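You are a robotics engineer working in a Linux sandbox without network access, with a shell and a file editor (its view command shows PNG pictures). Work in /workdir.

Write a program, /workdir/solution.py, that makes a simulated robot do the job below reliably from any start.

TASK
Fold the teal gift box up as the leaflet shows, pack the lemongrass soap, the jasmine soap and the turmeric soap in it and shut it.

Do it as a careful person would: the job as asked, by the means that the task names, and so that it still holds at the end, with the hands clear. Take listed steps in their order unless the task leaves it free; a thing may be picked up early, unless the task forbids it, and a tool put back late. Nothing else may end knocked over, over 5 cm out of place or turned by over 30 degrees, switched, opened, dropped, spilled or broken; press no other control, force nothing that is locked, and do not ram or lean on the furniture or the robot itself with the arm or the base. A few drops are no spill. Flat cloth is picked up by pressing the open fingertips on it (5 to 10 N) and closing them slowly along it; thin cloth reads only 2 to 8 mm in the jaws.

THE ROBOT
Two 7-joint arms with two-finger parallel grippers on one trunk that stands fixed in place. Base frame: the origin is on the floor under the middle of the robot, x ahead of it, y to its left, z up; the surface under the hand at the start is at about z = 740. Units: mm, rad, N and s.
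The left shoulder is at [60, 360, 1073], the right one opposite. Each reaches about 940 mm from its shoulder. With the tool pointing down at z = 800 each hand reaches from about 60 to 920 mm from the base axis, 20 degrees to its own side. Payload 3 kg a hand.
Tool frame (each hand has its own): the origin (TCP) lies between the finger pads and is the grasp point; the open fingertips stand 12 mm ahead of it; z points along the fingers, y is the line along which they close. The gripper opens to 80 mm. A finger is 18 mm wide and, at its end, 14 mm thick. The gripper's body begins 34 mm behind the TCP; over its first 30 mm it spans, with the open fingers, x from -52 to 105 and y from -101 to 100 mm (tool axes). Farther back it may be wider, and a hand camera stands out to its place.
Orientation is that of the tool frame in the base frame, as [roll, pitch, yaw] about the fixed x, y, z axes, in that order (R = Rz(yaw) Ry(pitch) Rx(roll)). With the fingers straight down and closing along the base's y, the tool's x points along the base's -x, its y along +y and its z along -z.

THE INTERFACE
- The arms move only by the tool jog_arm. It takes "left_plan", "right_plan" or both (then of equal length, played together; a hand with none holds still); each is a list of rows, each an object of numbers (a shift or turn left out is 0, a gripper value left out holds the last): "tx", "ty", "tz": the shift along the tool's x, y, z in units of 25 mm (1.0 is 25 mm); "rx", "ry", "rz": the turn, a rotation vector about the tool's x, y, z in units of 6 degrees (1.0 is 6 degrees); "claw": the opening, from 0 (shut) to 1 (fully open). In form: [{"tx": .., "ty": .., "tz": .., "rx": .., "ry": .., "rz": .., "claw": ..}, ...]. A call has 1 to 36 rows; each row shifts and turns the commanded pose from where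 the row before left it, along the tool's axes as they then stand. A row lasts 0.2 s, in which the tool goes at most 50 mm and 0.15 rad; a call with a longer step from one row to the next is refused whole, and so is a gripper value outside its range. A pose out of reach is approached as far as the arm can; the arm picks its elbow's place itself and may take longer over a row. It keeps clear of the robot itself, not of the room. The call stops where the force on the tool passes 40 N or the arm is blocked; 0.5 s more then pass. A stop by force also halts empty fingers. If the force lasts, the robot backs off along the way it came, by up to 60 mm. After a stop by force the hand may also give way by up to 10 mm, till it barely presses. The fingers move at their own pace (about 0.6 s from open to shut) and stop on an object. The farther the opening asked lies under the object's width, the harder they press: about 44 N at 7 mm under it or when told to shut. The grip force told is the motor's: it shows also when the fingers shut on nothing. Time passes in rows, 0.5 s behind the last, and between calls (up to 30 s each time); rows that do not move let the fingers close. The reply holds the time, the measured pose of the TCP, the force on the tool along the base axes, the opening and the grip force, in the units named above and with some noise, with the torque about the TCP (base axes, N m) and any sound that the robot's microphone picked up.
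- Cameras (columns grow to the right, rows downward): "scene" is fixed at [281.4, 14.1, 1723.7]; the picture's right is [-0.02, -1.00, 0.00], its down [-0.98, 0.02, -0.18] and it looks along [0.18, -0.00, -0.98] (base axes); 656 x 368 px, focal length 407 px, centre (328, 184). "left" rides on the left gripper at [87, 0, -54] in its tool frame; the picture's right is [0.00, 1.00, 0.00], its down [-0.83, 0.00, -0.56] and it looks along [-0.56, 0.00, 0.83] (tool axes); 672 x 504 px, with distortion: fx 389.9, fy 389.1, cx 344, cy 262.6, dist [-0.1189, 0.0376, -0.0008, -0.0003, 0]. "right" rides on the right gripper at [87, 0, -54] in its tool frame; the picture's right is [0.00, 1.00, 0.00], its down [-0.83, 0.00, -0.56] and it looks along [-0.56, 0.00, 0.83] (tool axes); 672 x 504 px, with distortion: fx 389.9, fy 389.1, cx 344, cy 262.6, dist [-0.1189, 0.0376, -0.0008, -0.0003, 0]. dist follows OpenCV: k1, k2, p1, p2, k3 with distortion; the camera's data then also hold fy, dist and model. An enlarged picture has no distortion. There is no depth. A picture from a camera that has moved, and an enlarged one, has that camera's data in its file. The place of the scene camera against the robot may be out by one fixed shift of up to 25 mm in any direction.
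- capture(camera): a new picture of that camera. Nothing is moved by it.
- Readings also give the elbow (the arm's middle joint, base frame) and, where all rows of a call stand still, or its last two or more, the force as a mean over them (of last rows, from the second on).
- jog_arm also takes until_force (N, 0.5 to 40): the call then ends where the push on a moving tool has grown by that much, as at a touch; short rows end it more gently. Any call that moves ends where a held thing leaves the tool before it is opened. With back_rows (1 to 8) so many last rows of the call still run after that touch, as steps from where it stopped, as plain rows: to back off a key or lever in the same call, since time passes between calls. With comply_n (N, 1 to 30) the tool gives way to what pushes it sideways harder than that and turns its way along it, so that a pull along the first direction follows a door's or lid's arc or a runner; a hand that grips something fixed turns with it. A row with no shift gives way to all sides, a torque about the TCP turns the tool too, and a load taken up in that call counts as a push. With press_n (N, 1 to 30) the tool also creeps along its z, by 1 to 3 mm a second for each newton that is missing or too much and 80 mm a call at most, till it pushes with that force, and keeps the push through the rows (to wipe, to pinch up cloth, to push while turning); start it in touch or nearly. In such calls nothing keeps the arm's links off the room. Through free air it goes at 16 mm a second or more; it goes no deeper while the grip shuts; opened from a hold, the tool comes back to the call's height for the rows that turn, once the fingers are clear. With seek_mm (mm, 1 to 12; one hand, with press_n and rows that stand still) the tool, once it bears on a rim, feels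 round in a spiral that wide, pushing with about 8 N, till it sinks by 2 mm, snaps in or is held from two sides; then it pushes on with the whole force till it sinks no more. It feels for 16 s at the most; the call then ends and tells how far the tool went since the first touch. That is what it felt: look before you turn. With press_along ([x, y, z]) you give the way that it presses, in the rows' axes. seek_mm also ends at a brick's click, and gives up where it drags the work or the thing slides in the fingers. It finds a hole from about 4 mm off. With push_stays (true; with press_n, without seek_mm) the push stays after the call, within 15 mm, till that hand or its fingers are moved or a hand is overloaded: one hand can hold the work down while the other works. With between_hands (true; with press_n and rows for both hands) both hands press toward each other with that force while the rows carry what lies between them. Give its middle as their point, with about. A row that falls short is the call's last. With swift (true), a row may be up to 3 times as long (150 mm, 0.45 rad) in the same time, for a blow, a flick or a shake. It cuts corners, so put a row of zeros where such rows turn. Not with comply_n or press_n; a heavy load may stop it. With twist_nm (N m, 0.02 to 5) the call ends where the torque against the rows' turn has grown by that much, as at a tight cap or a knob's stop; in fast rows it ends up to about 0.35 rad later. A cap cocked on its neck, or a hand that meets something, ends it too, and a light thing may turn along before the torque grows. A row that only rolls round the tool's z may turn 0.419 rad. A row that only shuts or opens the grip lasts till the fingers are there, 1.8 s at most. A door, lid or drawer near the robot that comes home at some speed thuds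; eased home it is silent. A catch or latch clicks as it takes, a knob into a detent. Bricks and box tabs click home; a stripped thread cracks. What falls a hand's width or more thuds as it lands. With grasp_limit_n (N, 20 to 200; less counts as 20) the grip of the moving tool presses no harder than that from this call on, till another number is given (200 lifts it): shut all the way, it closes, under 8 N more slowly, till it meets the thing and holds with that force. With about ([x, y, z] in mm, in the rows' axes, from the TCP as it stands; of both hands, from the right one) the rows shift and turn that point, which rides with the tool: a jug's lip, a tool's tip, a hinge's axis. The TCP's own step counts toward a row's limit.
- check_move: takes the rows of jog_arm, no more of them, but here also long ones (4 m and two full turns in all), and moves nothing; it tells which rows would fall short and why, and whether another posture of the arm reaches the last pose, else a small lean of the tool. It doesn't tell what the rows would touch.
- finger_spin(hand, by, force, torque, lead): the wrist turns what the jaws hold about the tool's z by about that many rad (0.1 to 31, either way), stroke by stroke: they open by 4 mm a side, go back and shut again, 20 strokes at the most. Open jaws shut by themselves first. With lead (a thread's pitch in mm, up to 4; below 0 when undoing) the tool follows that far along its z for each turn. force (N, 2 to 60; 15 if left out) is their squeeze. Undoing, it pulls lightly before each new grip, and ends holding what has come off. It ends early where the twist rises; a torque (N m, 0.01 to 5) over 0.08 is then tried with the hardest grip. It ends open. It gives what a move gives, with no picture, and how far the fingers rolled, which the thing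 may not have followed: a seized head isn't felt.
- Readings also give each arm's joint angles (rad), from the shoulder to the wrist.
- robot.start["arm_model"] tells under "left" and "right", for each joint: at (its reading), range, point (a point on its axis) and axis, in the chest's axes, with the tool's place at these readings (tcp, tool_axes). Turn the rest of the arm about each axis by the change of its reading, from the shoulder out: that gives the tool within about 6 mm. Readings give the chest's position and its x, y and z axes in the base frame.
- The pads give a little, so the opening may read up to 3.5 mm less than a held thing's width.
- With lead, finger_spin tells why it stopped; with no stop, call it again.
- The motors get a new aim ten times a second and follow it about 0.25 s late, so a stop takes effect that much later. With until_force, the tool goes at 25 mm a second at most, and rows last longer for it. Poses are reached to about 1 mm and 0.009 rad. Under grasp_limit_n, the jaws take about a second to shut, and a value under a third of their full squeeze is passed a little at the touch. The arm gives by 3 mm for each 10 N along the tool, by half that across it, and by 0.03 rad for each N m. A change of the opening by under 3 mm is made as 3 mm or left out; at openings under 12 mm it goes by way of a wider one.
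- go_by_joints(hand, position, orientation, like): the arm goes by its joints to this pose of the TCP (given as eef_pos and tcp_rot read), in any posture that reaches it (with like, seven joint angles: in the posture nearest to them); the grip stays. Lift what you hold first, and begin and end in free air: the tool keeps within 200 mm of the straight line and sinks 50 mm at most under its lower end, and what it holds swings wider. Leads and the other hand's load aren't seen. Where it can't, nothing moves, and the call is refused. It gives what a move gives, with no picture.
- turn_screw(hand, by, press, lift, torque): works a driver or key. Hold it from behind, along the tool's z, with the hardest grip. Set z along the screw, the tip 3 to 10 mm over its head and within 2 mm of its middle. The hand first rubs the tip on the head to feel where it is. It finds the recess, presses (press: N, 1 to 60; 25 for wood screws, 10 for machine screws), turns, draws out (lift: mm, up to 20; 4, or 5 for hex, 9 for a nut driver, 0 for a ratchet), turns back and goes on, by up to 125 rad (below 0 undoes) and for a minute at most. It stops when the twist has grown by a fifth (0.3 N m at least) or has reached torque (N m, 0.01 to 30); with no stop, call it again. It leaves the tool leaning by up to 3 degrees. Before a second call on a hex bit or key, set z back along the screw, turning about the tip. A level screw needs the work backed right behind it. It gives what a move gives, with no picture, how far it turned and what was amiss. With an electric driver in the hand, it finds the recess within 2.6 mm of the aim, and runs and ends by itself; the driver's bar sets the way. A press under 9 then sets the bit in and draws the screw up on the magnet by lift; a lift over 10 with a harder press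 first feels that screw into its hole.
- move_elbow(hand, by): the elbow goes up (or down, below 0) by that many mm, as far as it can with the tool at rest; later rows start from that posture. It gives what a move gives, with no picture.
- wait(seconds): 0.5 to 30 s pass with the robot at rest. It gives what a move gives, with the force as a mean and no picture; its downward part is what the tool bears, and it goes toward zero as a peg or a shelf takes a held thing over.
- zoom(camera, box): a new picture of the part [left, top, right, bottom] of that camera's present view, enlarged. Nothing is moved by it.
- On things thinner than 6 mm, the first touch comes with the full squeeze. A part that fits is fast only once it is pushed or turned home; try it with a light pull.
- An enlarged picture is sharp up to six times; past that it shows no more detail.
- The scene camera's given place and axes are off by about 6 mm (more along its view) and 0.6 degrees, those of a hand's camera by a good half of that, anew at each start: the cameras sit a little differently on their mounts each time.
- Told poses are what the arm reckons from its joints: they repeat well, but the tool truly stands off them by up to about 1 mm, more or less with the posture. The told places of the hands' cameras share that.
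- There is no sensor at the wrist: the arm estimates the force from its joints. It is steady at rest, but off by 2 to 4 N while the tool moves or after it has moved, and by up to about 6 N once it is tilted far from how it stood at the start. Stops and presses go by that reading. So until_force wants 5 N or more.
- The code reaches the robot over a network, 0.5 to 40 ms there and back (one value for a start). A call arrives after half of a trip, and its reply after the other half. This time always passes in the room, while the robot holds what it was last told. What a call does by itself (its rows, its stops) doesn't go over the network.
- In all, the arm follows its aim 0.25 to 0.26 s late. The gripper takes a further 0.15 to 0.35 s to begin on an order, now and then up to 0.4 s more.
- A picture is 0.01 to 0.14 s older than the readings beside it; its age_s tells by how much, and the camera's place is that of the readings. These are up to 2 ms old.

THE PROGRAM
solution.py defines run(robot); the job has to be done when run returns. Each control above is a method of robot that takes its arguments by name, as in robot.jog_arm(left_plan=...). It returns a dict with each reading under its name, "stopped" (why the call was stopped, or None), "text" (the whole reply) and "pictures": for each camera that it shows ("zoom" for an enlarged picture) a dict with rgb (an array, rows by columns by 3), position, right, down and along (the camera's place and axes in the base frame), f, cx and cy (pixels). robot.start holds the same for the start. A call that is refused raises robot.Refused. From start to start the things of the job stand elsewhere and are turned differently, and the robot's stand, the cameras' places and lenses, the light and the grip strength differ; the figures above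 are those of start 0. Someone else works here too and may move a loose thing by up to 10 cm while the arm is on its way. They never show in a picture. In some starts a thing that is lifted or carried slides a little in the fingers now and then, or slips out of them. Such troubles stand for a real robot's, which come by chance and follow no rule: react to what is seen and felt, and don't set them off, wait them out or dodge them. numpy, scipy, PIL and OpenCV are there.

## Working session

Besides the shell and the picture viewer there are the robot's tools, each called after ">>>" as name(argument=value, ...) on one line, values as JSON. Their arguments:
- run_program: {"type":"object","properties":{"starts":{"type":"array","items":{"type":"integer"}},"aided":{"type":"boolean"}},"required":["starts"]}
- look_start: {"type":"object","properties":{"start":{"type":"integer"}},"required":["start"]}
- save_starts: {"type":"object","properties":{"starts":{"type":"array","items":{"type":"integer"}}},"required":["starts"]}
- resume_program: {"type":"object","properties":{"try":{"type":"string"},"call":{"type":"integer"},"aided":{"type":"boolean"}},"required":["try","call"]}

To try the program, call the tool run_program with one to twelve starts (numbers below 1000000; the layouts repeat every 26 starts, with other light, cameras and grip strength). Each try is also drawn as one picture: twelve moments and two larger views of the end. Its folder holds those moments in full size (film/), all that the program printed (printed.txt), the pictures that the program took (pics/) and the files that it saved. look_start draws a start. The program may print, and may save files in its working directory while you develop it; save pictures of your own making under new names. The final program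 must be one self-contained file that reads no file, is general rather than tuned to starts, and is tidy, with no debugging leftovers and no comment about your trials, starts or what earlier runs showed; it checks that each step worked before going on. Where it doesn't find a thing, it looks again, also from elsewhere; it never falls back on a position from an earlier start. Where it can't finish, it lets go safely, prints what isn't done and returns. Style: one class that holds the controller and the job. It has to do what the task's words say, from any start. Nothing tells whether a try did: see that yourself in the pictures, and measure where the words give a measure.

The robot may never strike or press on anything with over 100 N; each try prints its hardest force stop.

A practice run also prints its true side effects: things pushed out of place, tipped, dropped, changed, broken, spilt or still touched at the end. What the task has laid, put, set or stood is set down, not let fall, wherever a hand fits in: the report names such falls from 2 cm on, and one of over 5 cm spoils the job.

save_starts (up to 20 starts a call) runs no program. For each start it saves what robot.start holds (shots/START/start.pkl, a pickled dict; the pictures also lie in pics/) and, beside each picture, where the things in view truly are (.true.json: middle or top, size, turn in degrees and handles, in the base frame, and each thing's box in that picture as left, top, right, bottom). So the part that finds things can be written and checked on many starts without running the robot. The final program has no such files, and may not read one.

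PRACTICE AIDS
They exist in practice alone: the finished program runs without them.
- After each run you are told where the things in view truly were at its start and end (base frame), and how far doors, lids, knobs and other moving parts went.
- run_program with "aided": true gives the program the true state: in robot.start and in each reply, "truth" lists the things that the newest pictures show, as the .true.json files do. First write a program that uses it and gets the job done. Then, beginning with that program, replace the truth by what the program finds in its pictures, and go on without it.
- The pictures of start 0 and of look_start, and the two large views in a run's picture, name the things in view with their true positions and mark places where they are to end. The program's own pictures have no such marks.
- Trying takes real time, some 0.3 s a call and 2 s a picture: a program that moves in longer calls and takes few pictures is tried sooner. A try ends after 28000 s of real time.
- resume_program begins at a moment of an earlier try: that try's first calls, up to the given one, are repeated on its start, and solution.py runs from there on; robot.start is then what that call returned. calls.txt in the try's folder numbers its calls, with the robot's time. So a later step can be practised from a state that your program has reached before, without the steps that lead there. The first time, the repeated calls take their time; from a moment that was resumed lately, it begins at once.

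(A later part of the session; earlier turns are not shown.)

```bash
cd /workdir; ls; ls runs | tail -5; cat tools/dev.py
```

```text
pics
runs
shots
solution.py
start0
tools
v
042_start12
043_start12
044_start12
045_start12
046_start12
import numpy as np, os, sys, time, pickle
from scipy.spatial.transform import Rotation as Rot
import fk as FK
D=np.diag([-1.,1,-1])
def RY(a): return Rot.from_euler('y',a,degrees=True).as_matrix()
def RZ(a): return Rot.from_euler('z',a,degrees=True).as_matrix()
def RX(a): return Rot.from_euler('x',a,degrees=True).as_matrix()
def sd(a): return np.sin(np.radians(a))
def cd(a): return np.cos(np.radians(a))
TIP=12.4
SHORT={'right side':'RS','left side':'LS','right front ear':'RFE','left front ear':'LFE','right back ear':'RBE','left back ear':'LBE','front wall':'FW','wall top':'WT','inner wall':'IW','back wall':'BW','lid':'LID','right lid wing':'RW','left lid wing':'LW','lid flap':'FL'}
class Dev:
    """poses are of the fingertip middle, in the box frame (u back, v left, z over table)"""
    strict=True; carrying=False
    def __init__(s,robot):
        s.robot=robot; s.r=robot.start; s.cmd={}; s.ang={}; s.box=None; s.soap={}
        s.sync('left'); s.sync('right'); s.note(s.r); s.fix()
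    def note(s,r):
        s.seen=set()
        for t in r.get('truth',[]):
            n=t['name']
            if n=='teal gift box': s.box=t
            elif 'now' in t: s.ang[SHORT[n[14:]]]=t['now']; s.seen.add(SHORT[n[14:]])
            elif 'soap' in n: s.soap[n.split()[0]]=t
    def fix(s,o=None,yaw=None):
        s.o=np.array([*(o if o is not None else s.box['centre'][:2]),740.]); s.yaw=s.box['yaw']+90 if yaw is None else yaw; s.B=RZ(s.yaw)
    def meas(s,h):
        R=Rot.from_euler('xyz',s.r[h+'_tcp_rot']).as_matrix(); return np.array(s.r[h+'_eef_pos'],float),R
    def sync(s,h): s.cmd[h]=s.meas(h)
    def tip(s,h,cmd=False):
        p,R=s.cmd[h] if cmd else s.meas(h); return s.B.T@(p+TIP*R[:,2]-s.o)
    def ori(s,h): return s.B.T@s.cmd[h][1]
    def W(s,p,R):
        R=s.B@R; return s.o+s.B@np.array(p,float)-TIP*R[:,2],R
    def plan(s,h,wps,step,ang=0.14):
        out=[]; p0,R0=s.cmd[h]
        for w in wps:
            if isinstance(w,dict):
                out.append((p0,R0,w.get('claw'))); continue
            p1,R1=s.W(w[0],w[1]); claw=w[2] if len(w)>2 else None
            rv=Rot.from_matrix(R0.T@R1).as_rotvec()
            n=int(max(1,np.ceil(np.linalg.norm(p1-p0)/(w[3] if len(w)>3 else step)-1e-6),np.ceil(np.linalg.norm(rv)/ang)))
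            t0=p0+TIP*R0[:,2]; t1=p1+TIP*R1[:,2]
            for i in range(1,n+1):
                R=R0@Rot.from_rotvec(rv*i/n).as_matrix(); out.append((t0+(t1-t0)*i/n-TIP*R[:,2],R,claw))
            p0,R0=p1,R1
        return out
    def go(s,left=None,right=None,step=35,**kw):
        P={h:s.plan(h,w,step) for h,w in (('left',left),('right',right)) if w}
        n=max(len(p) for p in P.values())
        for h in P: P[h]+=[(P[h][-1][0],P[h][-1][1],None)]*(n-len(P[h]))
        a=-36
        while a+36<n:
            a+=36
            args={}; before=dict(s.cmd)
            for h in P:
                rows=[]; p0,R0=s.cmd[h]
                for p,R,c in P[h][a:a+36]:
                    t=R0.T@(p-p0)/25; w=np.degrees(Rot.from_matrix(R0.T@R).as_rotvec())/6
                    d={k:float(x) for k,x in zip(('tx','ty','tz','rx','ry','rz'),[*t,*w]) if abs(x)>1e-7}
                    if c is not None: d['claw']=float(c)/80
                    rows.append(d); p0,R0=p,R
                args[h+'_plan']=rows; s.cmd[h]=(p0,R0)
            s.r=s.robot.jog_arm(**args,**kw); s.note(s.r)
            short=[l for l in s.r['text'].split('\n') if 'out of reach' in l]
            if short: print('   SHORT',short); s.show('short'); raise SystemExit('short')
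            if s.r['stopped'] and 'held thing' in s.r['stopped'] and s.carrying:
                for h in P: s.sync(h)
                print('   SLIP',s.r['stopped']); return False
            if s.r['stopped'] and 'held thing' in s.r['stopped']:
                import re; k=int(re.search(r'row (\d+)',s.r['stopped']).group(1)); print('   (held thing left, row %d)'%k)
                for h in P: s.sync(h)
                a=a+k-1-36; continue
            if s.r['stopped'] and s.strict: print('   STOP',s.r['stopped']); s.show('stop'); raise SystemExit('stop')
            if s.r['stopped'] or 'press_n' in kw or 'comply_n' in kw:
                if s.r['stopped']: print('   STOP',s.r['stopped'][11:90].replace('the force on the tool ',''))
                for h in P: s.cmd[h]=(s.meas(h)[0],s.cmd[h][1] if np.allclose(before[h][1],s.cmd[h][1],atol=1e-4) else s.meas(h)[1])
                if s.r['stopped']: return False
        ex=[l for l in s.r['text'].split('\n') if not l.startswith(('left','right','clock','chest','stops so'))]
        if ex: print('   TEXT',ex)
        return True
    def mv(s,h,wps,**kw): return s.go(**{h:wps},**kw)
    def show(s,tag='',parts=None,hands=('left','right')):
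        f=lambda x:'['+' '.join('%.1f'%a for a in x)+']'
        o=f"{s.robot._n if hasattr(s.robot,'_n') else ''} {s.r['clock']:.0f}s {tag}: "
        for h in hands:
            o+=f"{h[0].upper()}{f(s.tip(h))} F{f(s.B.T@np.array(s.r[h+'_wrist_force']))} w{s.r[h+'_grip_width']:.0f} s{FK.swivel(h,s.r[h+'_joint angles']):.0f} "
        b=s.box; o+=f"box{f(s.B.T@(np.array(b['centre'])-s.o))} y{b['yaw']+90-s.yaw:.0f} t{b['tilt']} "
        o+=' '.join(f"{k}={v:.0f}{'' if k in s.seen else '?'}" for k,v in s.ang.items() if (k in parts if parts else abs(v)>0.6))
        print(o.replace('=',''))
    def snap(s,cam='scene',at=(0,0,20),half=190):
        c=s.robot.start['pictures']['scene'] if 'scene' in s.robot.start.get('pictures',{}) else None
        if c is None: c=s.robot.capture(camera='scene')['pictures']['scene']; s.robot.start.setdefault('pictures',{})['scene']=c
        d=s.o+s.B@np.array(at,float)-c['position']; z=d@c['along']; x=c['f']*(d@c['right'])/z+c['cx']; y=c['f']*(d@c['down'])/z+c['cy']; k=half*c['f']/z
        return s.robot.zoom(camera='scene',box=[int(max(0,x-k)),int(max(0,y-k*.6)),int(min(656,x+k)),int(min(368,y+k*.6))])

# hand model: boxes (lo,hi) in a frame at the fingertip middle, x,y tool axes, h = -z
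def hand_boxes(w):
    g=w/2
    B=[('body',(-19,-101,46),(19,101,112)),('flange',(-32,-32,98),(32,32,115)),('bump',(-53,-17,55),(-30,17,92)),
       ('cam',(74,-15,62),(106,15,94)),('stalk',(30,-5,80),(78,5,108)),('l7',(-40,-40,112),(40,40,260)),('l7b',(-25,-90,122),(25,0,170))]
    for sg in (1,-1):
        a,b=sorted((sg*g,sg*(g+13.5))); B.append(('tip',(-8.8,a,0),(8.8,b,18)))
        a,b=sorted((sg*(g+6),sg*(g+19))); B.append(('fin',(-10,a,19),(10,b,28)))
        a,b=sorted((sg*(g+10),sg*(g+25))); B.append(('fin',(-11,a,28),(11,b,46)))
    return B
def box_pts(lo,hi,st=8):
    ax=[np.linspace(l,h,max(2,int(np.ceil((h-l)/st))+1)) for l,h in zip(lo,hi)]
    G=np.stack(np.meshgrid(*ax,indexing='ij'),-1).reshape(-1,3)
    k=((G==np.array(lo))|(G==np.array(hi))).sum(1)>=2
    return G[k]
_c={}
def hand_pts(w):
    w=round(w)
    if w not in _c:
        B=hand_boxes(w); P=[box_pts(l,h) for n,l,h in B]
        _c[w]=(np.vstack(P)*[1,1,-1],np.concatenate([[n]*len(p) for (n,_,_),p in zip(B,P)]),B)
    return _c[w]
def hand_gap(a,b):
    best=(1e9,'')
    for (p,R,w),(q,S,x) in ((a,b),(b,a)):
        P,N,_=hand_pts(w); L=((P@R.T+p-q)@S)*[1,1,-1]
        for n,lo,hi in hand_pts(x)[2]:
            e=np.maximum(np.array(lo)-L,L-np.array(hi)); dd=np.linalg.norm(np.maximum(e,0),axis=1)+np.minimum(e.max(1),0); i=dd.argmin()
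            if dd[i]<best[0]: best=(dd[i],N[i]+'/'+n)
    return best
def floor_gap(a):
    p,R,w=a; P,N,_=hand_pts(w); z=(P@R.T+p)[:,2]; z=np.where(N=='tip',1e9,z); return z.min(),N[z.argmin()]
_go=Dev.go
def go(s,left=None,right=None,step=35,**kw):
    P={h:s.plan(h,w,step) if w else [(*s.cmd[h],None)] for h,w in (('left',left),('right',right))}
    w={h:s.r[h+'_grip_width'] for h in P}; worst=(1e9,''); fl=(1e9,'')
    for i in range(max(map(len,P.values()))):
        S=[]
        for h in P:
            p,R,c=P[h][min(i,len(P[h])-1)]
            if c is not None: w[h]=c
            S.append((p+TIP*R[:,2]-[0,0,740],R,w[h])); fl=min(fl,floor_gap(S[-1]))
        if np.linalg.norm(S[0][0]-S[1][0])<330: worst=min(worst,hand_gap(*S))
    if worst[0]<8 or fl[0]<3: print('   CLEARANCE hands %.0f %s floor %.0f %s'%(*worst,*fl))
    if worst[0]<0 or fl[0]<-4: raise SystemExit('collision')
    return _go(s,left,right,step,**kw)
Dev.go=go
def ori(az,tilt=0,lean=None):
    """camera side towards azimuth az (deg from +u towards +v); the wrist leans by tilt towards azimuth lean (default az)"""
    lean=az if lean is None else lean
    return RZ(lean)@RY(tilt)@RZ(az-lean+180)@D

def P(p,R,step=35,claw=None): return (np.array(p,float),R,claw,step)
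def tipdrop(R,w=0):
    return 8*abs(R[2,0])+(w/2+13.5)*abs(R[2,1])
def press(s,h,uv,R,force=22,z0=3,w=0):
    z=z0+tipdrop(R,w); u,v=uv
    for k in range(3):
        ok=s.mv(h,[P((u,v,z+6),R),P((u,v,z+2),R,2),P((u,v,z-.8),R,.6),P((u,v,z-force/3.2),R,2),{},{}])
        if ok: return
Dev.press=press
def up(s,h,dz=10,step=10):
    s.mv(h,[P(s.tip(h)+[0,0,dz],s.ori(h),step)])
Dev.up=up
def wait(s,t): s.r=s.robot.wait(seconds=t); s.note(s.r)
Dev.wait=wait

PIV={'RS':(0,-96.5),'LS':(0,96.5),'FW':(-61.5,0),'BW':(61.5,0)}
FLAT={'WT':((-100.5,0),'FW'),'IW':((-107.5,0),'FW WT'),'LID':((100.5,0),'BW'),'FL':((213.5,0),'BW LID'),'RW':((157.3,-91.85),'BW LID'),'LW':((157.3,91.85),'BW LID'),
      'RFE':((-58.3,-116.8),'RS'),'LFE':((-58.3,116.8),'LS'),'RBE':((58.2,-116.8),'RS'),'LBE':((58.2,116.8),'LS')}
def true_pose(s,truth=None):
    A=[];B=[]
    for t in truth or s.r.get('truth',[]):
        if t['name']=='teal gift box': A.append((0,0)); B.append(t['centre'][:2])
        elif 'now' in t:
            k=SHORT[t['name'][14:]]
            if k in PIV: A.append(PIV[k]); B.append(t['pivot'][:2])
            elif all(abs(s.ang.get(x,90))<2 for x in FLAT[k][1].split()): A.append(FLAT[k][0]); B.append(t['pivot'][:2])
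    if len(A)<3: return s.box['centre'][:2],s.box['yaw']+90
    A=np.array(A,float);B=np.array(B,float); a=A-A.mean(0); b=B-B.mean(0)
    y=np.degrees(np.arctan2((a[:,0]*b[:,1]-a[:,1]*b[:,0]).sum(),(a*b).sum()))
    return B.mean(0)-RZ(y)[:2,:2]@A.mean(0),y
Dev.true_pose=true_pose
def refix(s): s.fix(*s.true_pose())
Dev.refix=refix
def land(s,h,uv,R,z0,depth,w=0,claw=None):
    """z0: height of the surface; returns the height at which the tip came to rest"""
    z=z0+tipdrop(R,w); u,v=uv
    for k in range(3):
        ok=s.mv(h,[P((u,v,z+7),R,claw=claw),P((u,v,z+3),R,2),P((u,v,z-1.2),R,.6)]+([P((u,v,z-depth),R,1.5)] if depth>1.2 else [])+[{},{}])
        if ok: return s.tip(h)[2]
Dev.land=land
def hold(s,h,uv,R,force=22,w=0,claw=None): return s.land(h,uv,R,3,force/3.1,w,claw)
Dev.hold=hold
def travel(s,h,p,R,z=70,claw=None,via=None):
    t=s.tip(h,True); R0=s.ori(h); z=max(z,p[2])
    W=[P((t[0],t[1],max(z,t[2])),R0,20)]
    if via is not None: W.append(P(((t[0]+p[0])/2,(t[1]+p[1])/2,z),via,claw=claw))
    W+=[P((p[0],p[1],z),R,claw=claw),P(p,R,25)]
    return s.mv(h,W)
Dev.travel=travel
def flat_fold(s,h,H,n,L,R,final,secs,grab=27,T=13.5):
    """H: point of the hinge (u,v); n: outward unit vector; L: width of the panel"""
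    H=np.array(H,float); n=np.array(n,float)
    pt=lambda a,z,st=6: P((*(H+n*(a+T)),z),R,st)
    s.travel(h,pt(L+6,10)[0],R,claw=0)
    z0=s.land(h,H+n*(L+6+T),R,0,1.2)
    def arc(a,pre,below): return pt((L-pre)*cd(a)+1.5*sd(a),max(z0+.3,z0+1.5+(L-pre)*sd(a)-1.5*cd(a)-below))
    s.mv(h,[pt(L+5,z0+.3),pt(L-3,z0+.3,2),{}]+[arc(a,3,-.3) for a in np.arange(4,41,4)]+[{}]); s.show('lift z0=%.1f'%z0,hands=(h,))
    s.mv(h,[pt(L+5,s.tip(h)[2]-4),pt(L+5,z0+1.5),{}]); s.show('off',hands=())
    def arc2(a):
        if a<=90: return pt(L*cd(a)+1.5*sd(a)-2.5*cd(a)**2,max(z0+1.5,1.5+L*sd(a)-1.5*cd(a)-(L-grab)))
        return pt(grab*cd(a)+1.5*sd(a),1.5+grab*sd(a)-1.5*cd(a))
    s.mv(h,[arc2(a) for a in np.arange(15,final,6)]+[arc2(final),{},{}])
    if secs: s.wait(secs)
    s.show('over %d'%final,hands=(h,))
    s.mv(h,[arc2(a) for a in np.arange(final,90,-12)]+[pt(16,grab+2,8),pt(20,60,15)]); s.show('rest',hands=())
Dev.flat_fold=flat_fold
def ear(s,h,su,sv,R,w,secs,a=36):
    """su: -1 front, +1 back; sv: side"""
    pt=lambda along,inner,z,st=8,claw=None: P((su*(58.2-along),sv*(96.5-inner),z),R,st,claw)
    W=30; z=16
    s.travel(h,pt(-33,-W/2-13.5-16,z)[0],R,claw=W)
    s.mv(h,[pt(-33,W/2-11,z),pt(a-8.8,W/2-11,z),{}]); s.show('ear in',hands=(h,))
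    s.mv(h,[pt(a-8.8,w/2-1.5,z,2,w),{},{},{}])
    if secs: s.wait(secs)
    s.show('ear over',hands=(h,))
    s.mv(h,[pt(a-8.8,W/2-11,z,4,W),{},pt(a-8.8,W/2-11,60,10)]); s.show('ear rest',hands=())
Dev.ear=ear

def posture(s,h,p,R,sw=45,q7=None):
    p,R=s.W(p,R); q,c=FK.ik(h,p,R,sw,np.array([-.4,.9,1,2.3,-1.3,.7,s.r[h+'_joint angles'][6] if q7 is None else q7])); print('   ik',q.round(2),round(c,2))
    s.r=s.robot.go_by_joints(hand=h,position=p.tolist(),orientation=Rot.from_matrix(R).as_euler('xyz').tolist(),like=q.tolist()); s.note(s.r); s.cmd[h]=(p,R)
Dev.posture=posture
def ear(s,h,su,sv,final,secs,r=33,z=6):
    def pose(th,st=8,back=0,zz=z):
        e=np.array([-cd(th),sd(th)]); n=np.array([-sd(th),-cd(th)])
        turn=np.clip((th-75)/(final-75),0,1)*(180-final)      # hand's long axis from the wall's direction
        y=np.array([cd(turn),sd(turn)]); x=np.array([-y[1],y[0]])
        a,b=r*e+n*(1.5+back+13.5*abs(n@y)+8.8*abs(n@x))
        lean=8*max(0,1-th/75)
        return P((su*(58.2-a),sv*(96.5-b),zz+1.2*(lean/8)),ori(sv*90+su*sv*turn,lean),st)
    w=pose(0,back=16); s.travel(h,w[0],w[1],claw=0)
    s.mv(h,[pose(a) for a in np.arange(0,61,10)]+[{}]); s.show('ear 60',hands=(h,))
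    s.mv(h,[pose(a) for a in np.arange(70,final,10)]+[pose(final),{},{}])
    if secs: s.wait(secs)
    s.show('ear over',hands=(h,))
    s.mv(h,[pose(a) for a in np.arange(final-10,69,-12)]+[pose(70,back=4),pose(70,12,back=8,zz=60)]); s.show('ear rest',hands=())
Dev.ear=ear
def ear(s,h,su,sv,final,secs,r=40,z=21):
    def pose(th,st=8,zz=z,claw=None):
        e=np.array([su*cd(th),-sv*sd(th)])
        return P((su*58.2+r*e[0],sv*96.5+r*e[1],zz),ori(np.degrees(np.arctan2(-e[1],-e[0]))),st,claw)
    w=pose(0); s.travel(h,w[0],w[1],claw=36,via=ori(sv*90))
    s.mv(h,[{'claw':0},{}]); s.show('ear grip',hands=(h,))
    s.mv(h,[pose(a) for a in np.arange(7.5,final,7.5)]+[pose(final),{},{}])
    if secs: s.wait(secs)
    s.show('ear over',hands=(h,))
    s.mv(h,[pose(a) for a in np.arange(final-7.5,87,-7.5)]+[pose(87),{'claw':30},pose(87,12,zz=60)]); s.show('ear rest',hands=())
Dev.ear=ear
def up(s,h,dz=10,step=10):
    s.mv(h,[P(s.tip(h)+[0,0,dz],s.ori(h),step)])
    if np.linalg.norm(s.cmd[h][0]-s.meas(h)[0])>1.5: s.cmd[h]=(s.meas(h)[0],s.cmd[h][1])
Dev.up=up
def dd(a): return np.array([-cd(a),sd(a)])
def front(s,h,V,R):
    pt=lambda u,z,st=6,w=0,claw=None: P((u-13.5-w/2,V,z),R,st,claw)
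    s.travel(h,pt(-153,10)[0],R,claw=0)
    z0=s.land(h,pt(-153,0)[0][:2],R,0,1.2)
    def arc(a,r,below,w=0): return pt(-61.5-r*cd(a)-1.5*sd(a),max(z0+.3,z0+1.5+r*sd(a)-1.5*cd(a)-below),w=w)
    s.mv(h,[pt(-152,z0+.3),pt(-144,z0+.3,2),{}]+[arc(a,82.5-a/15,-.3) for a in [*np.arange(2,20,2),*np.arange(20,57,3)]]+[{}]); s.show('lift z0=%.1f'%z0,hands=(h,))
    W=30
    s.mv(h,[arc(a,min(92,79+(56-a)*.7),6) for a in np.arange(52,9,-6)]+[pt(-154,z0+7,w=W,claw=W),{},{}]); s.show('off',hands=())
    s.mv(h,[arc(a,82.5-a/15,11,W) for a in np.arange(16,69,4)]+[{}]); s.show('68',hands=(h,))
    def on(f,c,r=23.5):
        p=np.array([-61.5,1.5])+39*dd(f)+7*dd(f+.58*c)+r*dd(f+c)+1.5*dd(f+c-90); return pt(p[0],p[1],w=W)
    s.mv(h,[on(*x) for x in ((62,25),(70,28),(77,33),(83,42),(86,55),(86,66),(86,76))]+[{}]); s.show('over',hands=(h,))
    return pt,on,W
Dev.front=front
def drag(s,h,du):
    R=ori(-90); s.travel(h,(-57.5,0,26),R,z=80,claw=34); s.mv(h,[{'claw':0},{}]); s.show('drag grip',hands=(h,))
    s.mv(h,[P((-57.5+du,0,26),R,12),{},{'claw':30},P((-57.5+du,0,80),R,20)]); s.show('dragged',hands=(h,)); s.refix()
Dev.drag=drag
def flat_fold(s,h,H,n,L,R,final,secs,grab=27,T=13.5,K=()):
    H=np.array(H,float); n=np.array(n,float)
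    pt=lambda a,z,st=6: P((*(H+n*(a+T)),z),R,st)
    sh=lambda t:s.show(t,hands=(h,),parts=K)
    s.travel(h,pt(L+6,10)[0],R,claw=0)
    z0=s.land(h,H+n*(L+6+T),R,0,1.2)
    s.mv(h,[pt(L-3.5,z0-1.5,2),{}]); sh('touch z0=%.1f'%z0)
    e=(s.tip(h)[:2]-H)@n-T-L; H=H+n*e; off=s.tip(h,True)-s.tip(h); on=off[:2]@n; print('     edge',round(e,1),'off',off.round(1))
    def arc(a): return pt(L*cd(a)+1.5*sd(a)+on*(1-a/120),z0+off[2]*(1-a/120)+L*sd(a)+1.5*(1-cd(a))-a/15)
    s.mv(h,[arc(a) for a in np.arange(4,41,4)]+[{}]); sh('lift')
    s.mv(h,[pt(L+5,s.tip(h)[2]-4),pt(L+5,z0+1.5),{}]); sh('off')
    def arc2(a):
        if a<=90: return pt(L*cd(a)+1.5*sd(a)-2.5*cd(a)**2,max(z0+1.5,1.5+L*sd(a)-1.5*cd(a)-(L-grab)))
        return pt(grab*cd(a)+1.5*sd(a),1.5+grab*sd(a)-1.5*cd(a))
    s.mv(h,[arc2(a) for a in np.arange(15,final,6)]+[arc2(final),{},{}])
    if secs: s.wait(secs)
    sh('over %d'%final)
    s.mv(h,[arc2(a) for a in np.arange(final,90,-12)]+[pt(16,grab+2,8),pt(20,60,15)]); sh('rest')
Dev.flat_fold=flat_fold
def e2(a): return np.array([cd(a),sd(a)])
def lidpt(b,l,s=113,out=1.5): return np.array([61.5,1.5])+39*e2(b)+s*e2(b+l)+out*e2(b+l-90)
CURVE=np.array([(0,0),(4,3),(13,10),(34,20),(46,30),(57,40),(66,50),(74,60),(81,70),(86,80),(90,90)],float)
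def bl(phi): return np.interp(phi,CURVE.sum(1),CURVE[:,0]),np.interp(phi,CURVE.sum(1),CURVE[:,1])
def pack(s,h,name,v,U=3.3,z=14):
    t=s.soap[name]; c=s.B.T@(np.array(t['centre'])-s.o); az0=90 if h=='left' else -90
    az=az0+(t['yaw']-s.yaw-az0+90)%180-90; R=ori(az); print('   az',az)
    s.travel(h,(c[0],c[1],45),R,z=90,claw=80); s.mv(h,[P((c[0],c[1],z),R,8),{'claw':0},{}],grasp_limit_n=20); s.show('grip',hands=(h,),parts=()) 
    print('   ',s.r[h+'_grip_width'],s.r[h+'_grasp_force'])
    R1=ori(az0); s.mv(h,[P((c[0],c[1],z+30),R,12),P((U,np.sign(az0)*190,z+48),R1,25),P((U,v,z+48),R1,25),P((U,v,z+8),R1,8),P((U,v,z+2.5),R1,1),{}]); s.show('down',hands=(h,),parts=('BW',))
    s.mv(h,[{'claw':73},{},P((U,v,z+30),R1,6),P((U,v,90),R1,20)]); s.show('left',hands=(h,),parts=('BW',)); print('    soap',(s.B.T@(np.array(s.soap[name]['centre'])-s.o)).round(1),s.soap[name]['yaw']-s.yaw)
    s.travel(h,(0,np.sign(az0)*230,100),R1)
Dev.pack=pack

def pack(s,h,name,v,U=3.3,z=13):
  for k in range(4):
    t=s.soap[name]; c=s.B.T@(np.array(t['centre'])-s.o); az0=90 if h=='left' else -90
    az=az0+(t['yaw']-s.yaw-az0+90)%180-90; R=ori(az)
    s.travel(h,(c[0],c[1],45),R,z=90,claw=80); s.mv(h,[P((c[0],c[1],z),R,8),{'claw':0},{}],grasp_limit_n=30)
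    R1=ori(az0); s.carrying=True; ok=s.mv(h,[P((c[0],c[1],z+20),R,12),P((U,np.sign(az0)*190,z+48),R1,25),P((U,v,z+48),R1,25),P((U,v,z+8),R1,8),P((U,v,z+2.5),R1,1),{}]); s.carrying=False
    if not ok: s.show('slip',hands=(h,),parts=()); s.up(h,30); s.wait(1); print(s.soap[name]); continue
    print('   w',s.r[h+'_grip_width'],s.r[h+'_grasp_force'],s.r[h+'_wrist_force'])
    s.mv(h,[{'claw':73},{},P((U,v,z+30),R1,6),P((U,v,90),R1,20)]); print('    soap',(s.B.T@(np.array(s.soap[name]['centre'])-s.o)).round(1),s.soap[name]['yaw']-s.yaw)
    s.travel(h,(0,np.sign(az0)*230,100),R1); return
Dev.pack=pack
```

```bash
cd /workdir; cat solution.py; echo ------; cat runs/026_start12/solution.py; cat tools/fk.py; cat tools/rect.py; cat tools/poses.json
```

```text
import sys; sys.path.insert(0,'/workdir/tools')
from dev import *
def run(robot):
    d=Dev(robot); d.ang.update(FW=89,BW=48); d.refix(); K=('BW','LID','FL','RW','LW'); h='right'
    d.pack('left','lemongrass',54); d.pack('left','jasmine',0); d.pack('right','turmeric',-54); d.refix(); d.show('end')
    sh=lambda t:d.show(t,hands=(h,),parts=K)
    R=ori(-90); V=-10; pt=lambda u,z,st=8:P((u+13.5,V,z),R,st)
    def on(phi,s=95):
        b=np.interp(phi,(48,90,110),(48,78,90)); l=phi-b
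        if phi<=90: c=lidpt(b,l); return pt(c[0]+1.5*cd(phi),c[1]-(113-s))
        return pt(*lidpt(b,l,s))
    d.travel(h,(100,-200,160),R,claw=0); d.posture(h,(100,-200,160),R,55); w=on(40); d.travel(h,w[0],R,z=160,claw=0)
    for a,b in ((46,70),(75,100),(104,120),(124,140),(144,160)):
        d.mv(h,[on(p) for p in np.linspace(a,b,4)]); sh('phi %d'%b)
    for l in (74,78,81,84,87,90,92):
        d.mv(h,[pt(*lidpt(90,l,92)),{}]); sh('l %d'%l)
    d.snap(half=120)
    d.mv(h,[pt(*lidpt(90,80,92),2),{}]); sh('up'); d.mv(h,[pt(-20,90,8),{}]); sh('up'); d.travel(h,(0,-200,160),R,z=160); d.wait(10); sh('end'); d.snap(half=120)
------
import sys; sys.path.insert(0,'/workdir/tools')
from dev import *
def run(robot):
    d=Dev(robot); d.refix(); print(d.o,d.yaw)
    A=ori(180); HL=ori(90,8); HR=ori(-90,8)
    d.posture('right',(-20,-155,150),A); d.posture('left',(20,150,150),HL); d.refix()
    d.travel('left',(28,45,20),HL,claw=0); d.hold('left',(28,45),HL)
    d.flat_fold('right',(-22,-96.5),(0,-1),39,A,156,8)
    d.travel('right',(20,-130,110),HR); d.up('left',10,3); d.travel('left',(-20,155,110),A); d.posture('left',(-20,155,110),A)
    d.refix(); d.travel('right',(28,-45,20),HR); d.hold('right',(28,-45),HR)
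    d.flat_fold('left',(-22,96.5),(0,1),39,A,156,8)
    d.travel('left',(-90,130,90),ori(90))
    d.up('right',10,3); d.hold('right',(0,-64),HR,18)
    d.ear('left',-1,1,146,6)
    d.ear('left',1,1,146,6)
    d.travel('left',(0,150,90),HL); d.up('right',10,3); d.travel('right',(-90,-150,90),ori(-90)); d.refix(); 
    d.travel('left',(0,64,20),HL,claw=0); d.hold('left',(0,64),HL,18)
    d.ear('right',1,-1,146,6)
    d.ear('right',-1,-1,146,6)
    d.travel('right',(-170,-58,90),ori(-90)); d.up('left',10,3)
    H=ori(0,18); d.travel('left',(28,66,20),H); d.refix(); d.hold('left',(28,66),H,24); d.show('hold')
    pt,on,W=d.front('right',-58,ori(-90))
    d.up('left',10,3); d.mv('left',[P((35,70,60),d.ori('left'),15),P((60,170,70),d.ori('left'))]); d.show('released',hands=('right',))
    d.mv('right',[on(86,90),pt(-26,40,3,W),{}]); d.show('flat',hands=('right',))
    d.mv('right',[pt(-23,28,3,W),{}]); d.show('28',hands=('right',))
    d.mv('right',[pt(-21,15,3,W),{}]); d.show('15',hands=('right',))
    d.mv('right',[pt(-58+13.5,15,2,0,0),{},{},{}]); d.show('pinch',hands=('right',))
    d.mv('right',[{'claw':30},pt(-58+13.5,70,10)]); d.show('end',hands=('right',)); d.snap()
import pickle,numpy as np
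from scipy.spatial.transform import Rotation as Rot
M=pickle.load(open('/workdir/shots/0/start.pkl','rb'))['arm_model']
def fk(h,q):
    m=M[h]; R=np.eye(3); t=np.zeros(3); out=[]
    for p,ax,at,a in zip(np.array(m['point']),np.array(m['axis']),m['at'],q):
        out.append((R@p+t+[0,0,1073],R@ax))
        S=Rot.from_rotvec(ax/np.linalg.norm(ax)*(a-at)).as_matrix()
        t=t+R@(p-S@p); R=R@S
    return out,R@np.array(m['tcp'])+t+[0,0,1073],R@np.array(m['tool_axes']).T
def swivel(h,q):
    o,_,_=fk(h,q); S,E,W=o[0][0],o[3][0],o[4][0]; a=(W-S)/np.linalg.norm(W-S); e=E-S-a*((E-S)@a); up=np.array([0,0,1.])-a*a[2]; up/=np.linalg.norm(up)
    out=np.cross(a,up)*(1 if h=='right' else -1); return np.degrees(np.arctan2(e@out,e@up))
def ik(h,p,R,sw,q0):
    from scipy.optimize import least_squares
    def f(q):
        _,a,S=fk(h,q); return np.r_[a-p,200*Rot.from_matrix(S@R.T).as_rotvec(),swivel(h,q)-sw]
    lo,hi=np.array(M[h]['range']).T
    r=least_squares(f,np.clip(q0,lo+.01,hi-.01),bounds=(lo,hi)); return r.x,r.cost
if __name__=='__main__':
    for h,q in (('left',[0.276, 0.469, 0.421, 2.538, 1.061, -0.021, -1.826]),('right',[0.621, 0.23, 0.065, 2.571, -0.042, 0.342, 0.557])):
        o,p,R=fk(h,q); print(h,p.round(),swivel(h,q),[a.round().tolist() for a,b in o[3:]])
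    print(M['left']['range'])
    for x in (400,500):
      for h,y in (('right',-50),('left',50)):
        q=np.array(M[h]['at'])
        for sw in (0,20,40,60):
            q,c=ik(h,np.array([x,y,760.]),np.diag([-1.,1,-1]),sw,q); o,_,_=fk(h,q); print(h,x,sw,q.round(2),round(c,3),o[3][0].round(),o[4][0].round())
import cv2,json,numpy as np
def load(f):
    c=json.load(open(f[:-4]+'.json')); c={k:(np.array(v) if isinstance(v,list) else v) for k,v in c.items()}
    c['rgb']=cv2.imread(f)[:,:,::-1]; return c
def project(c,P):
    d=P-c['position']; x=d@c['right']; y=d@c['down']; z=d@c['along']
    z=np.where(z<1,1e-3,z)
    x=x/z;y=y/z
    if 'dist' in c:
        k1,k2,p1,p2,k3=c['dist']; r2=x*x+y*y; s=1+k1*r2+k2*r2*r2+k3*r2**3
        x,y=x*s+2*p1*x*y+p2*(r2+2*x*x), y*s+p1*(r2+2*y*y)+2*p2*x*y
    return np.stack([c['f']*x+c['cx'],c.get('fy',c['f'])*y+c['cy']],-1)
def rect(c,o,yaw,ur,vr,z,s):
    u=np.arange(ur[1],ur[0],-1/s); v=np.arange(vr[1],vr[0],-1/s)
    U,V=np.meshgrid(u,v,indexing='ij'); a=np.radians(yaw)
    P=np.stack([o[0]+U*np.cos(a)-V*np.sin(a),o[1]+U*np.sin(a)+V*np.cos(a),0*U+z],-1)
    q=project(c,P).astype(np.float32)
    return cv2.remap(c['rgb'],q[...,0]-.5,q[...,1]-.5,cv2.INTER_LINEAR)
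[[399.79630250641026, 65.19471933667606, 9.51888315713601], [489.2212491413731, -67.24634281940584, 11.695711388633864], [455.20057173662485, -158.31242422496067, -3.2201631356292815], [384.9496612795521, -36.76997154009909, -15.647782520498263], [491.3184273872693, -45.800106707355205, 49.0838054605098], [437.9780016992776, -40.75573951922682, -166.89455061533732], [446.06930833083743, 113.8637098797079, -47.354607198251344], [489.11049881086075, -127.22861401760085, 124.40625580626717], [553.4697662158634, -82.25269909825421, -147.25128005969734], [591.7155960702236, 46.5966238495042, 23.787563987081008], [419.20172447639703, -248.2110741571896, 100.35748453464655], [359.84697808204663, -173.7016322074502, -12.661458187731174], [513.7985222112728, -57.397027767998196, 13.52732912791003], [439.77525239818095, 145.1466312898593, 13.8808943549066], [410.75348926876177, 28.166709374519087, 8.88985672213326], [378.7994014376617, 35.70479565293485, 37.38439211983226], [434.86219407639703, -24.20669244178091, 31.499929435198947], [421.49152819531287, -1.6273796165461043, 11.922870431356259], [414.06433561282444, -62.41805057549229, -19.591513761301453], [417.2786956920947, -83.80370919188934, -24.393483603769628], [411.32667261530105, -28.698641309004262, -19.602263277491843], [517.8752374694984, -178.9799712420147, -16.00651662453768], [331.3036997031511, -62.12595960129807, 0.8589945249164181], [389.52947419469183, -8.856853530644802, -8.864352575893719], [501.5702563591036, -12.984994490642716, 177.28462631974585], [572.7965495977904, -22.99585106058587, -8.984794641311398]]
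```

```bash
cd /workdir; cat runs/046_start12/printed.txt; ls runs/046_start12 runs/046_start12/pics v | head -80; for r in 027 028 029 030 031 032 039 043; do echo "== $r"; cat runs/${r}_*/solution.py; done
```

```text
   w 67.6 21.1 [0.0, 0.9, 2.2]
    soap [ 0.9 52.7 15. ] -90.3991978433311
   w 67.6 20.8 [-0.7, 0.7, 4.7]
    soap [ 1.6  0.7 15. ] -90.3991978433311
   w 67.6 20.9 [0.7, 1.4, 0.2]
    soap [  3.  -52.4  15. ] -90.3991978433311
16 572s end: L[1.3 228.4 99.5] F[-0.9 0.7 1.2] w72 s57 R[1.0 -230.0 100.4] F[-1.0 0.2 -0.3] w72 s11 box[-0.4 -0.1 1.0] y0 t0 LS88 LW94 LBE85 LFE90 RS88 RW90 RBE85 WT80 IW99 FW89 BW47 FL95?
   ik [-1.26  0.95  1.52  2.34 -1.12  1.13 -0.8 ] 0.0
20 582s phi 70: R[133.0 -10.7 124.6] F[0.2 0.1 -0.3] w0 s51 box[-0.4 -0.1 1.0] y0 t0 LW94 RW90 BW66 LID3 FL96
21 584s phi 100: R[64.5 -10.4 134.0] F[0.2 -0.0 0.4] w0 s50 box[-0.4 -0.1 1.0] y0 t0 LW94 RW90 BW90 LID7 FL95
22 587s phi 120: R[29.3 -10.2 124.1] F[0.8 -0.0 1.6] w0 s49 box[-8.7 -0.6 1.0] y-1 t0 LW94 RW90 BW91 LID24 FL95
23 589s phi 140: R[3.3 -10.3 102.9] F[0.3 2.5 2.4] w0 s49 box[-8.7 -0.6 1.0] y-1 t0 LW94 RW90 BW91 LID45 FL95
24 590s phi 160: R[-13.7 -10.2 74.3] F[0.9 0.9 1.5] w0 s48 box[-8.7 -0.6 1.0] y-1 t0 LW94 RW90 BW91 LID67 FL95
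25 592s l 74: R[-13.2 -9.8 67.1] F[-1.0 -0.1 2.5] w0 s48 box[-8.7 -0.6 1.0] y-1 t0 LW94 RW90 BW91 LID72 FL95
26 592s l 78: R[-14.0 -9.9 63.5] F[1.1 1.7 9.5] w0 s48 box[-8.7 -0.6 1.0] y-1 t0 LW94 RW90 BW90 LID74 FL95
27 593s l 81: R[-14.0 -10.2 62.5] F[3.1 0.6 17.7] w0 s47 box[-8.7 -0.6 1.0] y-1 t0 LW94 RW90 BW90 LID74 FL94
28 594s l 84: R[-13.5 -10.1 61.0] F[5.0 -4.2 28.1] w0 s48 box[-8.7 -0.6 1.0] y-1 t0 LW94 RW90 BW89 LID76 FL92
   STOP stopped in row 2 (right hand): the force on the tool passed its limit at 43 N (the readings are from after the stop); the commanded pose is now the measured one
29 595s stop: L[1.5 228.5 99.7] F[0.1 -0.2 1.9] w72 s57 R[-12.4 -9.9 62.4] F[1.5 0.2 8.6] w0 s48 box[-8.7 -0.6 1.0] y-1 t0 LS88? LW94 LBE90? LFE90 RS89 RW90 RBE89 WT90 IW89 FW89 BW88 LID77 FL92
stop
runs/046_start12:
calls.txt
film
film.png
printed.txt
solution.py

v:
m.png
m2.png
ortho.png
== 027
import sys; sys.path.insert(0,'/workdir/tools')
from dev import *
def run(robot):
    d=Dev(robot); d.refix(); R=d.ori('right'); V=d.tip('right')[1]; print(d.tip('right'))
    pt=lambda u,z,st=3,claw=None:P((u,V,z),R,st,claw)
    d.mv('right',[pt(-49,8,2),pt(-49,4.6,1),{}]); d.show('low',hands=('right',))
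    for w in (24,18,13,0):
        d.mv('right',[pt(-63+max(w,10)/2,4.6,2,w),{},{},{},{}]); d.show('pinch%d'%w,hands=('right',)); print(d.r['right_grasp_force'])
    d.mv('right',[{'claw':20},{},{}]); d.show('open',hands=('right',))
    d.mv('right',[{'claw':40},pt(-58,70,10)]); d.show('end',hands=('right',)); d.snap(); robot.capture(camera='left')
== 028
import sys; sys.path.insert(0,'/workdir/tools')
from dev import *
def run(robot):
    d=Dev(robot); d.refix(); R=d.ori('right'); V=d.tip('right')[1]; print(d.tip('right'))
    pt=lambda u,z,st=3,claw=None:P((u,V,z),R,st,claw)
    d.mv('right',[pt(-49,8,2),pt(-49,4.6,1),{}]); d.show('low',hands=('right',))
    for w in (24,18,13,0):
        d.mv('right',[pt(-63+max(w,10)/2,4.6,2,w),{},{},{},{}]); d.show('pinch%d'%w,hands=('right',)); print(d.r['right_grasp_force'])
    d.mv('right',[{'claw':20},{},{}]); d.show('open',hands=('right',))
    d.mv('right',[{'claw':40},pt(-58,70,10)]); d.show('end',hands=('right',)); d.snap(); robot.capture(camera='left')
== 029
import sys; sys.path.insert(0,'/workdir/tools')
from dev import *
def run(robot):
    d=Dev(robot); d.refix(); R=d.ori('right'); V=-45
    pt=lambda u,z,st=3,claw=None:P((u,V,z),R,st,claw)
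    d.mv('right',[pt(-55,60,10,0),{},{},pt(-55,48,4),{}])
    for z in (43,41,39,37,35,33):
        d.mv('right',[pt(-55,z,.7),{},{}]); d.show('z%d'%z,hands=('right',),parts=('FW','WT','IW','RS'))
    d.wait(6); d.show('w',hands=('right',),parts=('FW','WT','IW','RS'))
    d.mv('right',[pt(-55,46,2),pt(-55,70,10),{}]); d.show('end',hands=('right',)); d.wait(5); d.show('end',hands=('right',))
    d.mv('right',[P((60,-40,110),ori(0,20),claw=80)]) if 0 else None
== 030
import sys; sys.path.insert(0,'/workdir/tools')
from dev import *
def run(robot):
    d=Dev(robot); d.refix(); R=d.ori('right'); U,V,Z=d.tip('right'); K=('FW','WT','IW','RS','RFE')
    pt=lambda z,st=3,claw=None:P((U,V,z),R,st,claw)
    def sh(t): d.show(t,hands=('right',),parts=()); print('    ',{k:d.ang[k] for k in K},d.r['right_grasp_force'],d.r['right_grip_width'])
    d.wait(2); sh('w')
    for z in (2,0,-2,-4):
        d.mv('right',[pt(z,.7),{},{}]); sh('z%d'%z)
    d.mv('right',[pt(5,2),{'claw':20},{},{}]); sh('open')
    d.mv('right',[pt(70,10)]); sh('end')
== 031
import sys; sys.path.insert(0,'/workdir/tools')
from dev import *
def run(robot):
    d=Dev(robot); d.refix(); d.show('start')
    A=ori(180); HL=ori(90,8); HR=ori(-90,8)
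    d.travel('right',(0,-220,120),ori(-90),claw=0)
    d.travel('left',(0,0,50),ori(0),z=100,claw=80); d.land('left',(0,0),ori(0),3,3.5); d.show('press',parts=())
    z=d.tip('left',True)[2]
    d.mv('left',[P((-70,0,z),ori(0),5),{}]); d.show('slid',parts=())
    d.up('left',10,3); d.travel('left',(100,150,120),HL,z=100,claw=0); d.refix()
    d.posture('left',(100,150,120),HL); d.posture('right',(100,-170,120),A); d.refix()
    d.travel('left',(118,45,20),HL,claw=0); d.hold('left',(118,45),HL)
    d.flat_fold('right',(168,-91.85),(0,-1),30.5,A,165,8,grab=21)
    d.travel('right',(118,-130,110),HR); d.up('left',10,3); d.travel('left',(150,155,110),A); d.posture('left',(150,155,110),A)
    d.refix(); d.travel('right',(118,-45,20),HR); d.hold('right',(118,-45),HR)
    d.flat_fold('left',(168,91.85),(0,1),30.5,A,165,8,grab=21)
    d.travel('left',(118,150,110),HL); d.up('right',10,3); d.travel('right',(240,-100,110),ori(-90)); d.refix()
    d.travel('left',(122,55,20),HL); d.hold('left',(122,55),HL)
    d.flat_fold('right',(213.5,-22),(1,0),29.5,ori(-90),165,8,grab=21)
    d.up('left',10,3); d.travel('left',(60,200,110),HL); d.travel('right',(150,-200,110),ori(-90)); d.show('end'); d.snap(at=(80,0,20))
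== 032
import sys; sys.path.insert(0,'/workdir/tools')
from dev import *
def run(robot):
    d=Dev(robot); d.refix(); d.show('start')
    A=ori(180); HL=ori(90,8); HR=ori(-90,8)
    d.up('right',10,3); d.drag('right',-60)
    d.travel('right',(240,-100,110),ori(-90),claw=0); d.refix()
    d.travel('left',(122,55,20),HL); d.hold('left',(122,55),HL)
    d.flat_fold('right',(213.5,-22),(1,0),29.5,ori(-90),165,8,grab=21)
    d.up('left',10,3); d.travel('left',(60,200,110),HL); d.travel('right',(150,-200,110),ori(-90)); d.show('end'); d.snap(at=(80,0,20))
== 039
import sys; sys.path.insert(0,'/workdir/tools')
from dev import *
def run(robot):
    d=Dev(robot); d.ang.update(FW=89); d.refix(); d.show('start',parts=('FL',))
    HL=ori(90,8)
    d.travel('left',(125,50,20),HL,claw=80); d.hold('left',(125,50),HL,26)
    d.flat_fold('right',(213.5,-26),(1,0),29.5,ori(-90),170,8,grab=21,K=('FL','LID'))
    d.up('left',10,3); d.travel('left',(60,200,110),HL); d.travel('right',(150,-200,110),ori(-90)); d.show('end')
== 043
import sys; sys.path.insert(0,'/workdir/tools')
from dev import *
def run(robot):
    d=Dev(robot); d.ang.update(FW=89); d.refix(); K=('BW','LID','RW'); h='right'
    sh=lambda t:(d.show(t,hands=(h,),parts=K),print('      q',np.round(d.r['right_joint angles'],2)))
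    def on(phi,st=8,claw=None,s=88.5,n=13):
        p=np.array([61.5,1.5])+s*e2(phi)+n*e2(phi+90); return P((p[0],-91.5,p[1]),ori(0,25-phi),st,claw)
    d.travel(h,on(0,n=70)[0],ori(0),z=110,claw=30); d.posture(h,on(0,n=70)[0],ori(0),60); d.refix()
    H=ori(90,8); d.travel('left',(-72,55,20),H,z=80,claw=80); d.hold('left',(-72,55),H,22); d.show('hold',parts=())
    d.mv(h,[on(0,n=50),on(0),{'claw':0},{}]); sh('grip')
    for a,b in ((5,30),(35,60),(65,80),(83,92)):
        d.mv(h,[on(p) for p in np.linspace(a,b,5)]+[{}]); sh('phi %d'%b)
    d.wait(20); sh('held'); d.snap(half=130)
    d.mv(h,[on(p) for p in np.arange(85,54,-5)]+[{'claw':24},{},on(55,n=45)]); sh('rest')
    d.travel(h,(0,-220,150),ori(-90)); d.up('left',10,3); d.travel('left',(0,200,100),ori(90),z=100); d.refix(); d.show('free')
    d.pack('left','lemongrass',54); d.pack('left','jasmine',0); d.pack('right','turmeric',-54); d.show('end'); d.snap()ls: cannot access 'runs/046_start12/pics': No such file or directory
```

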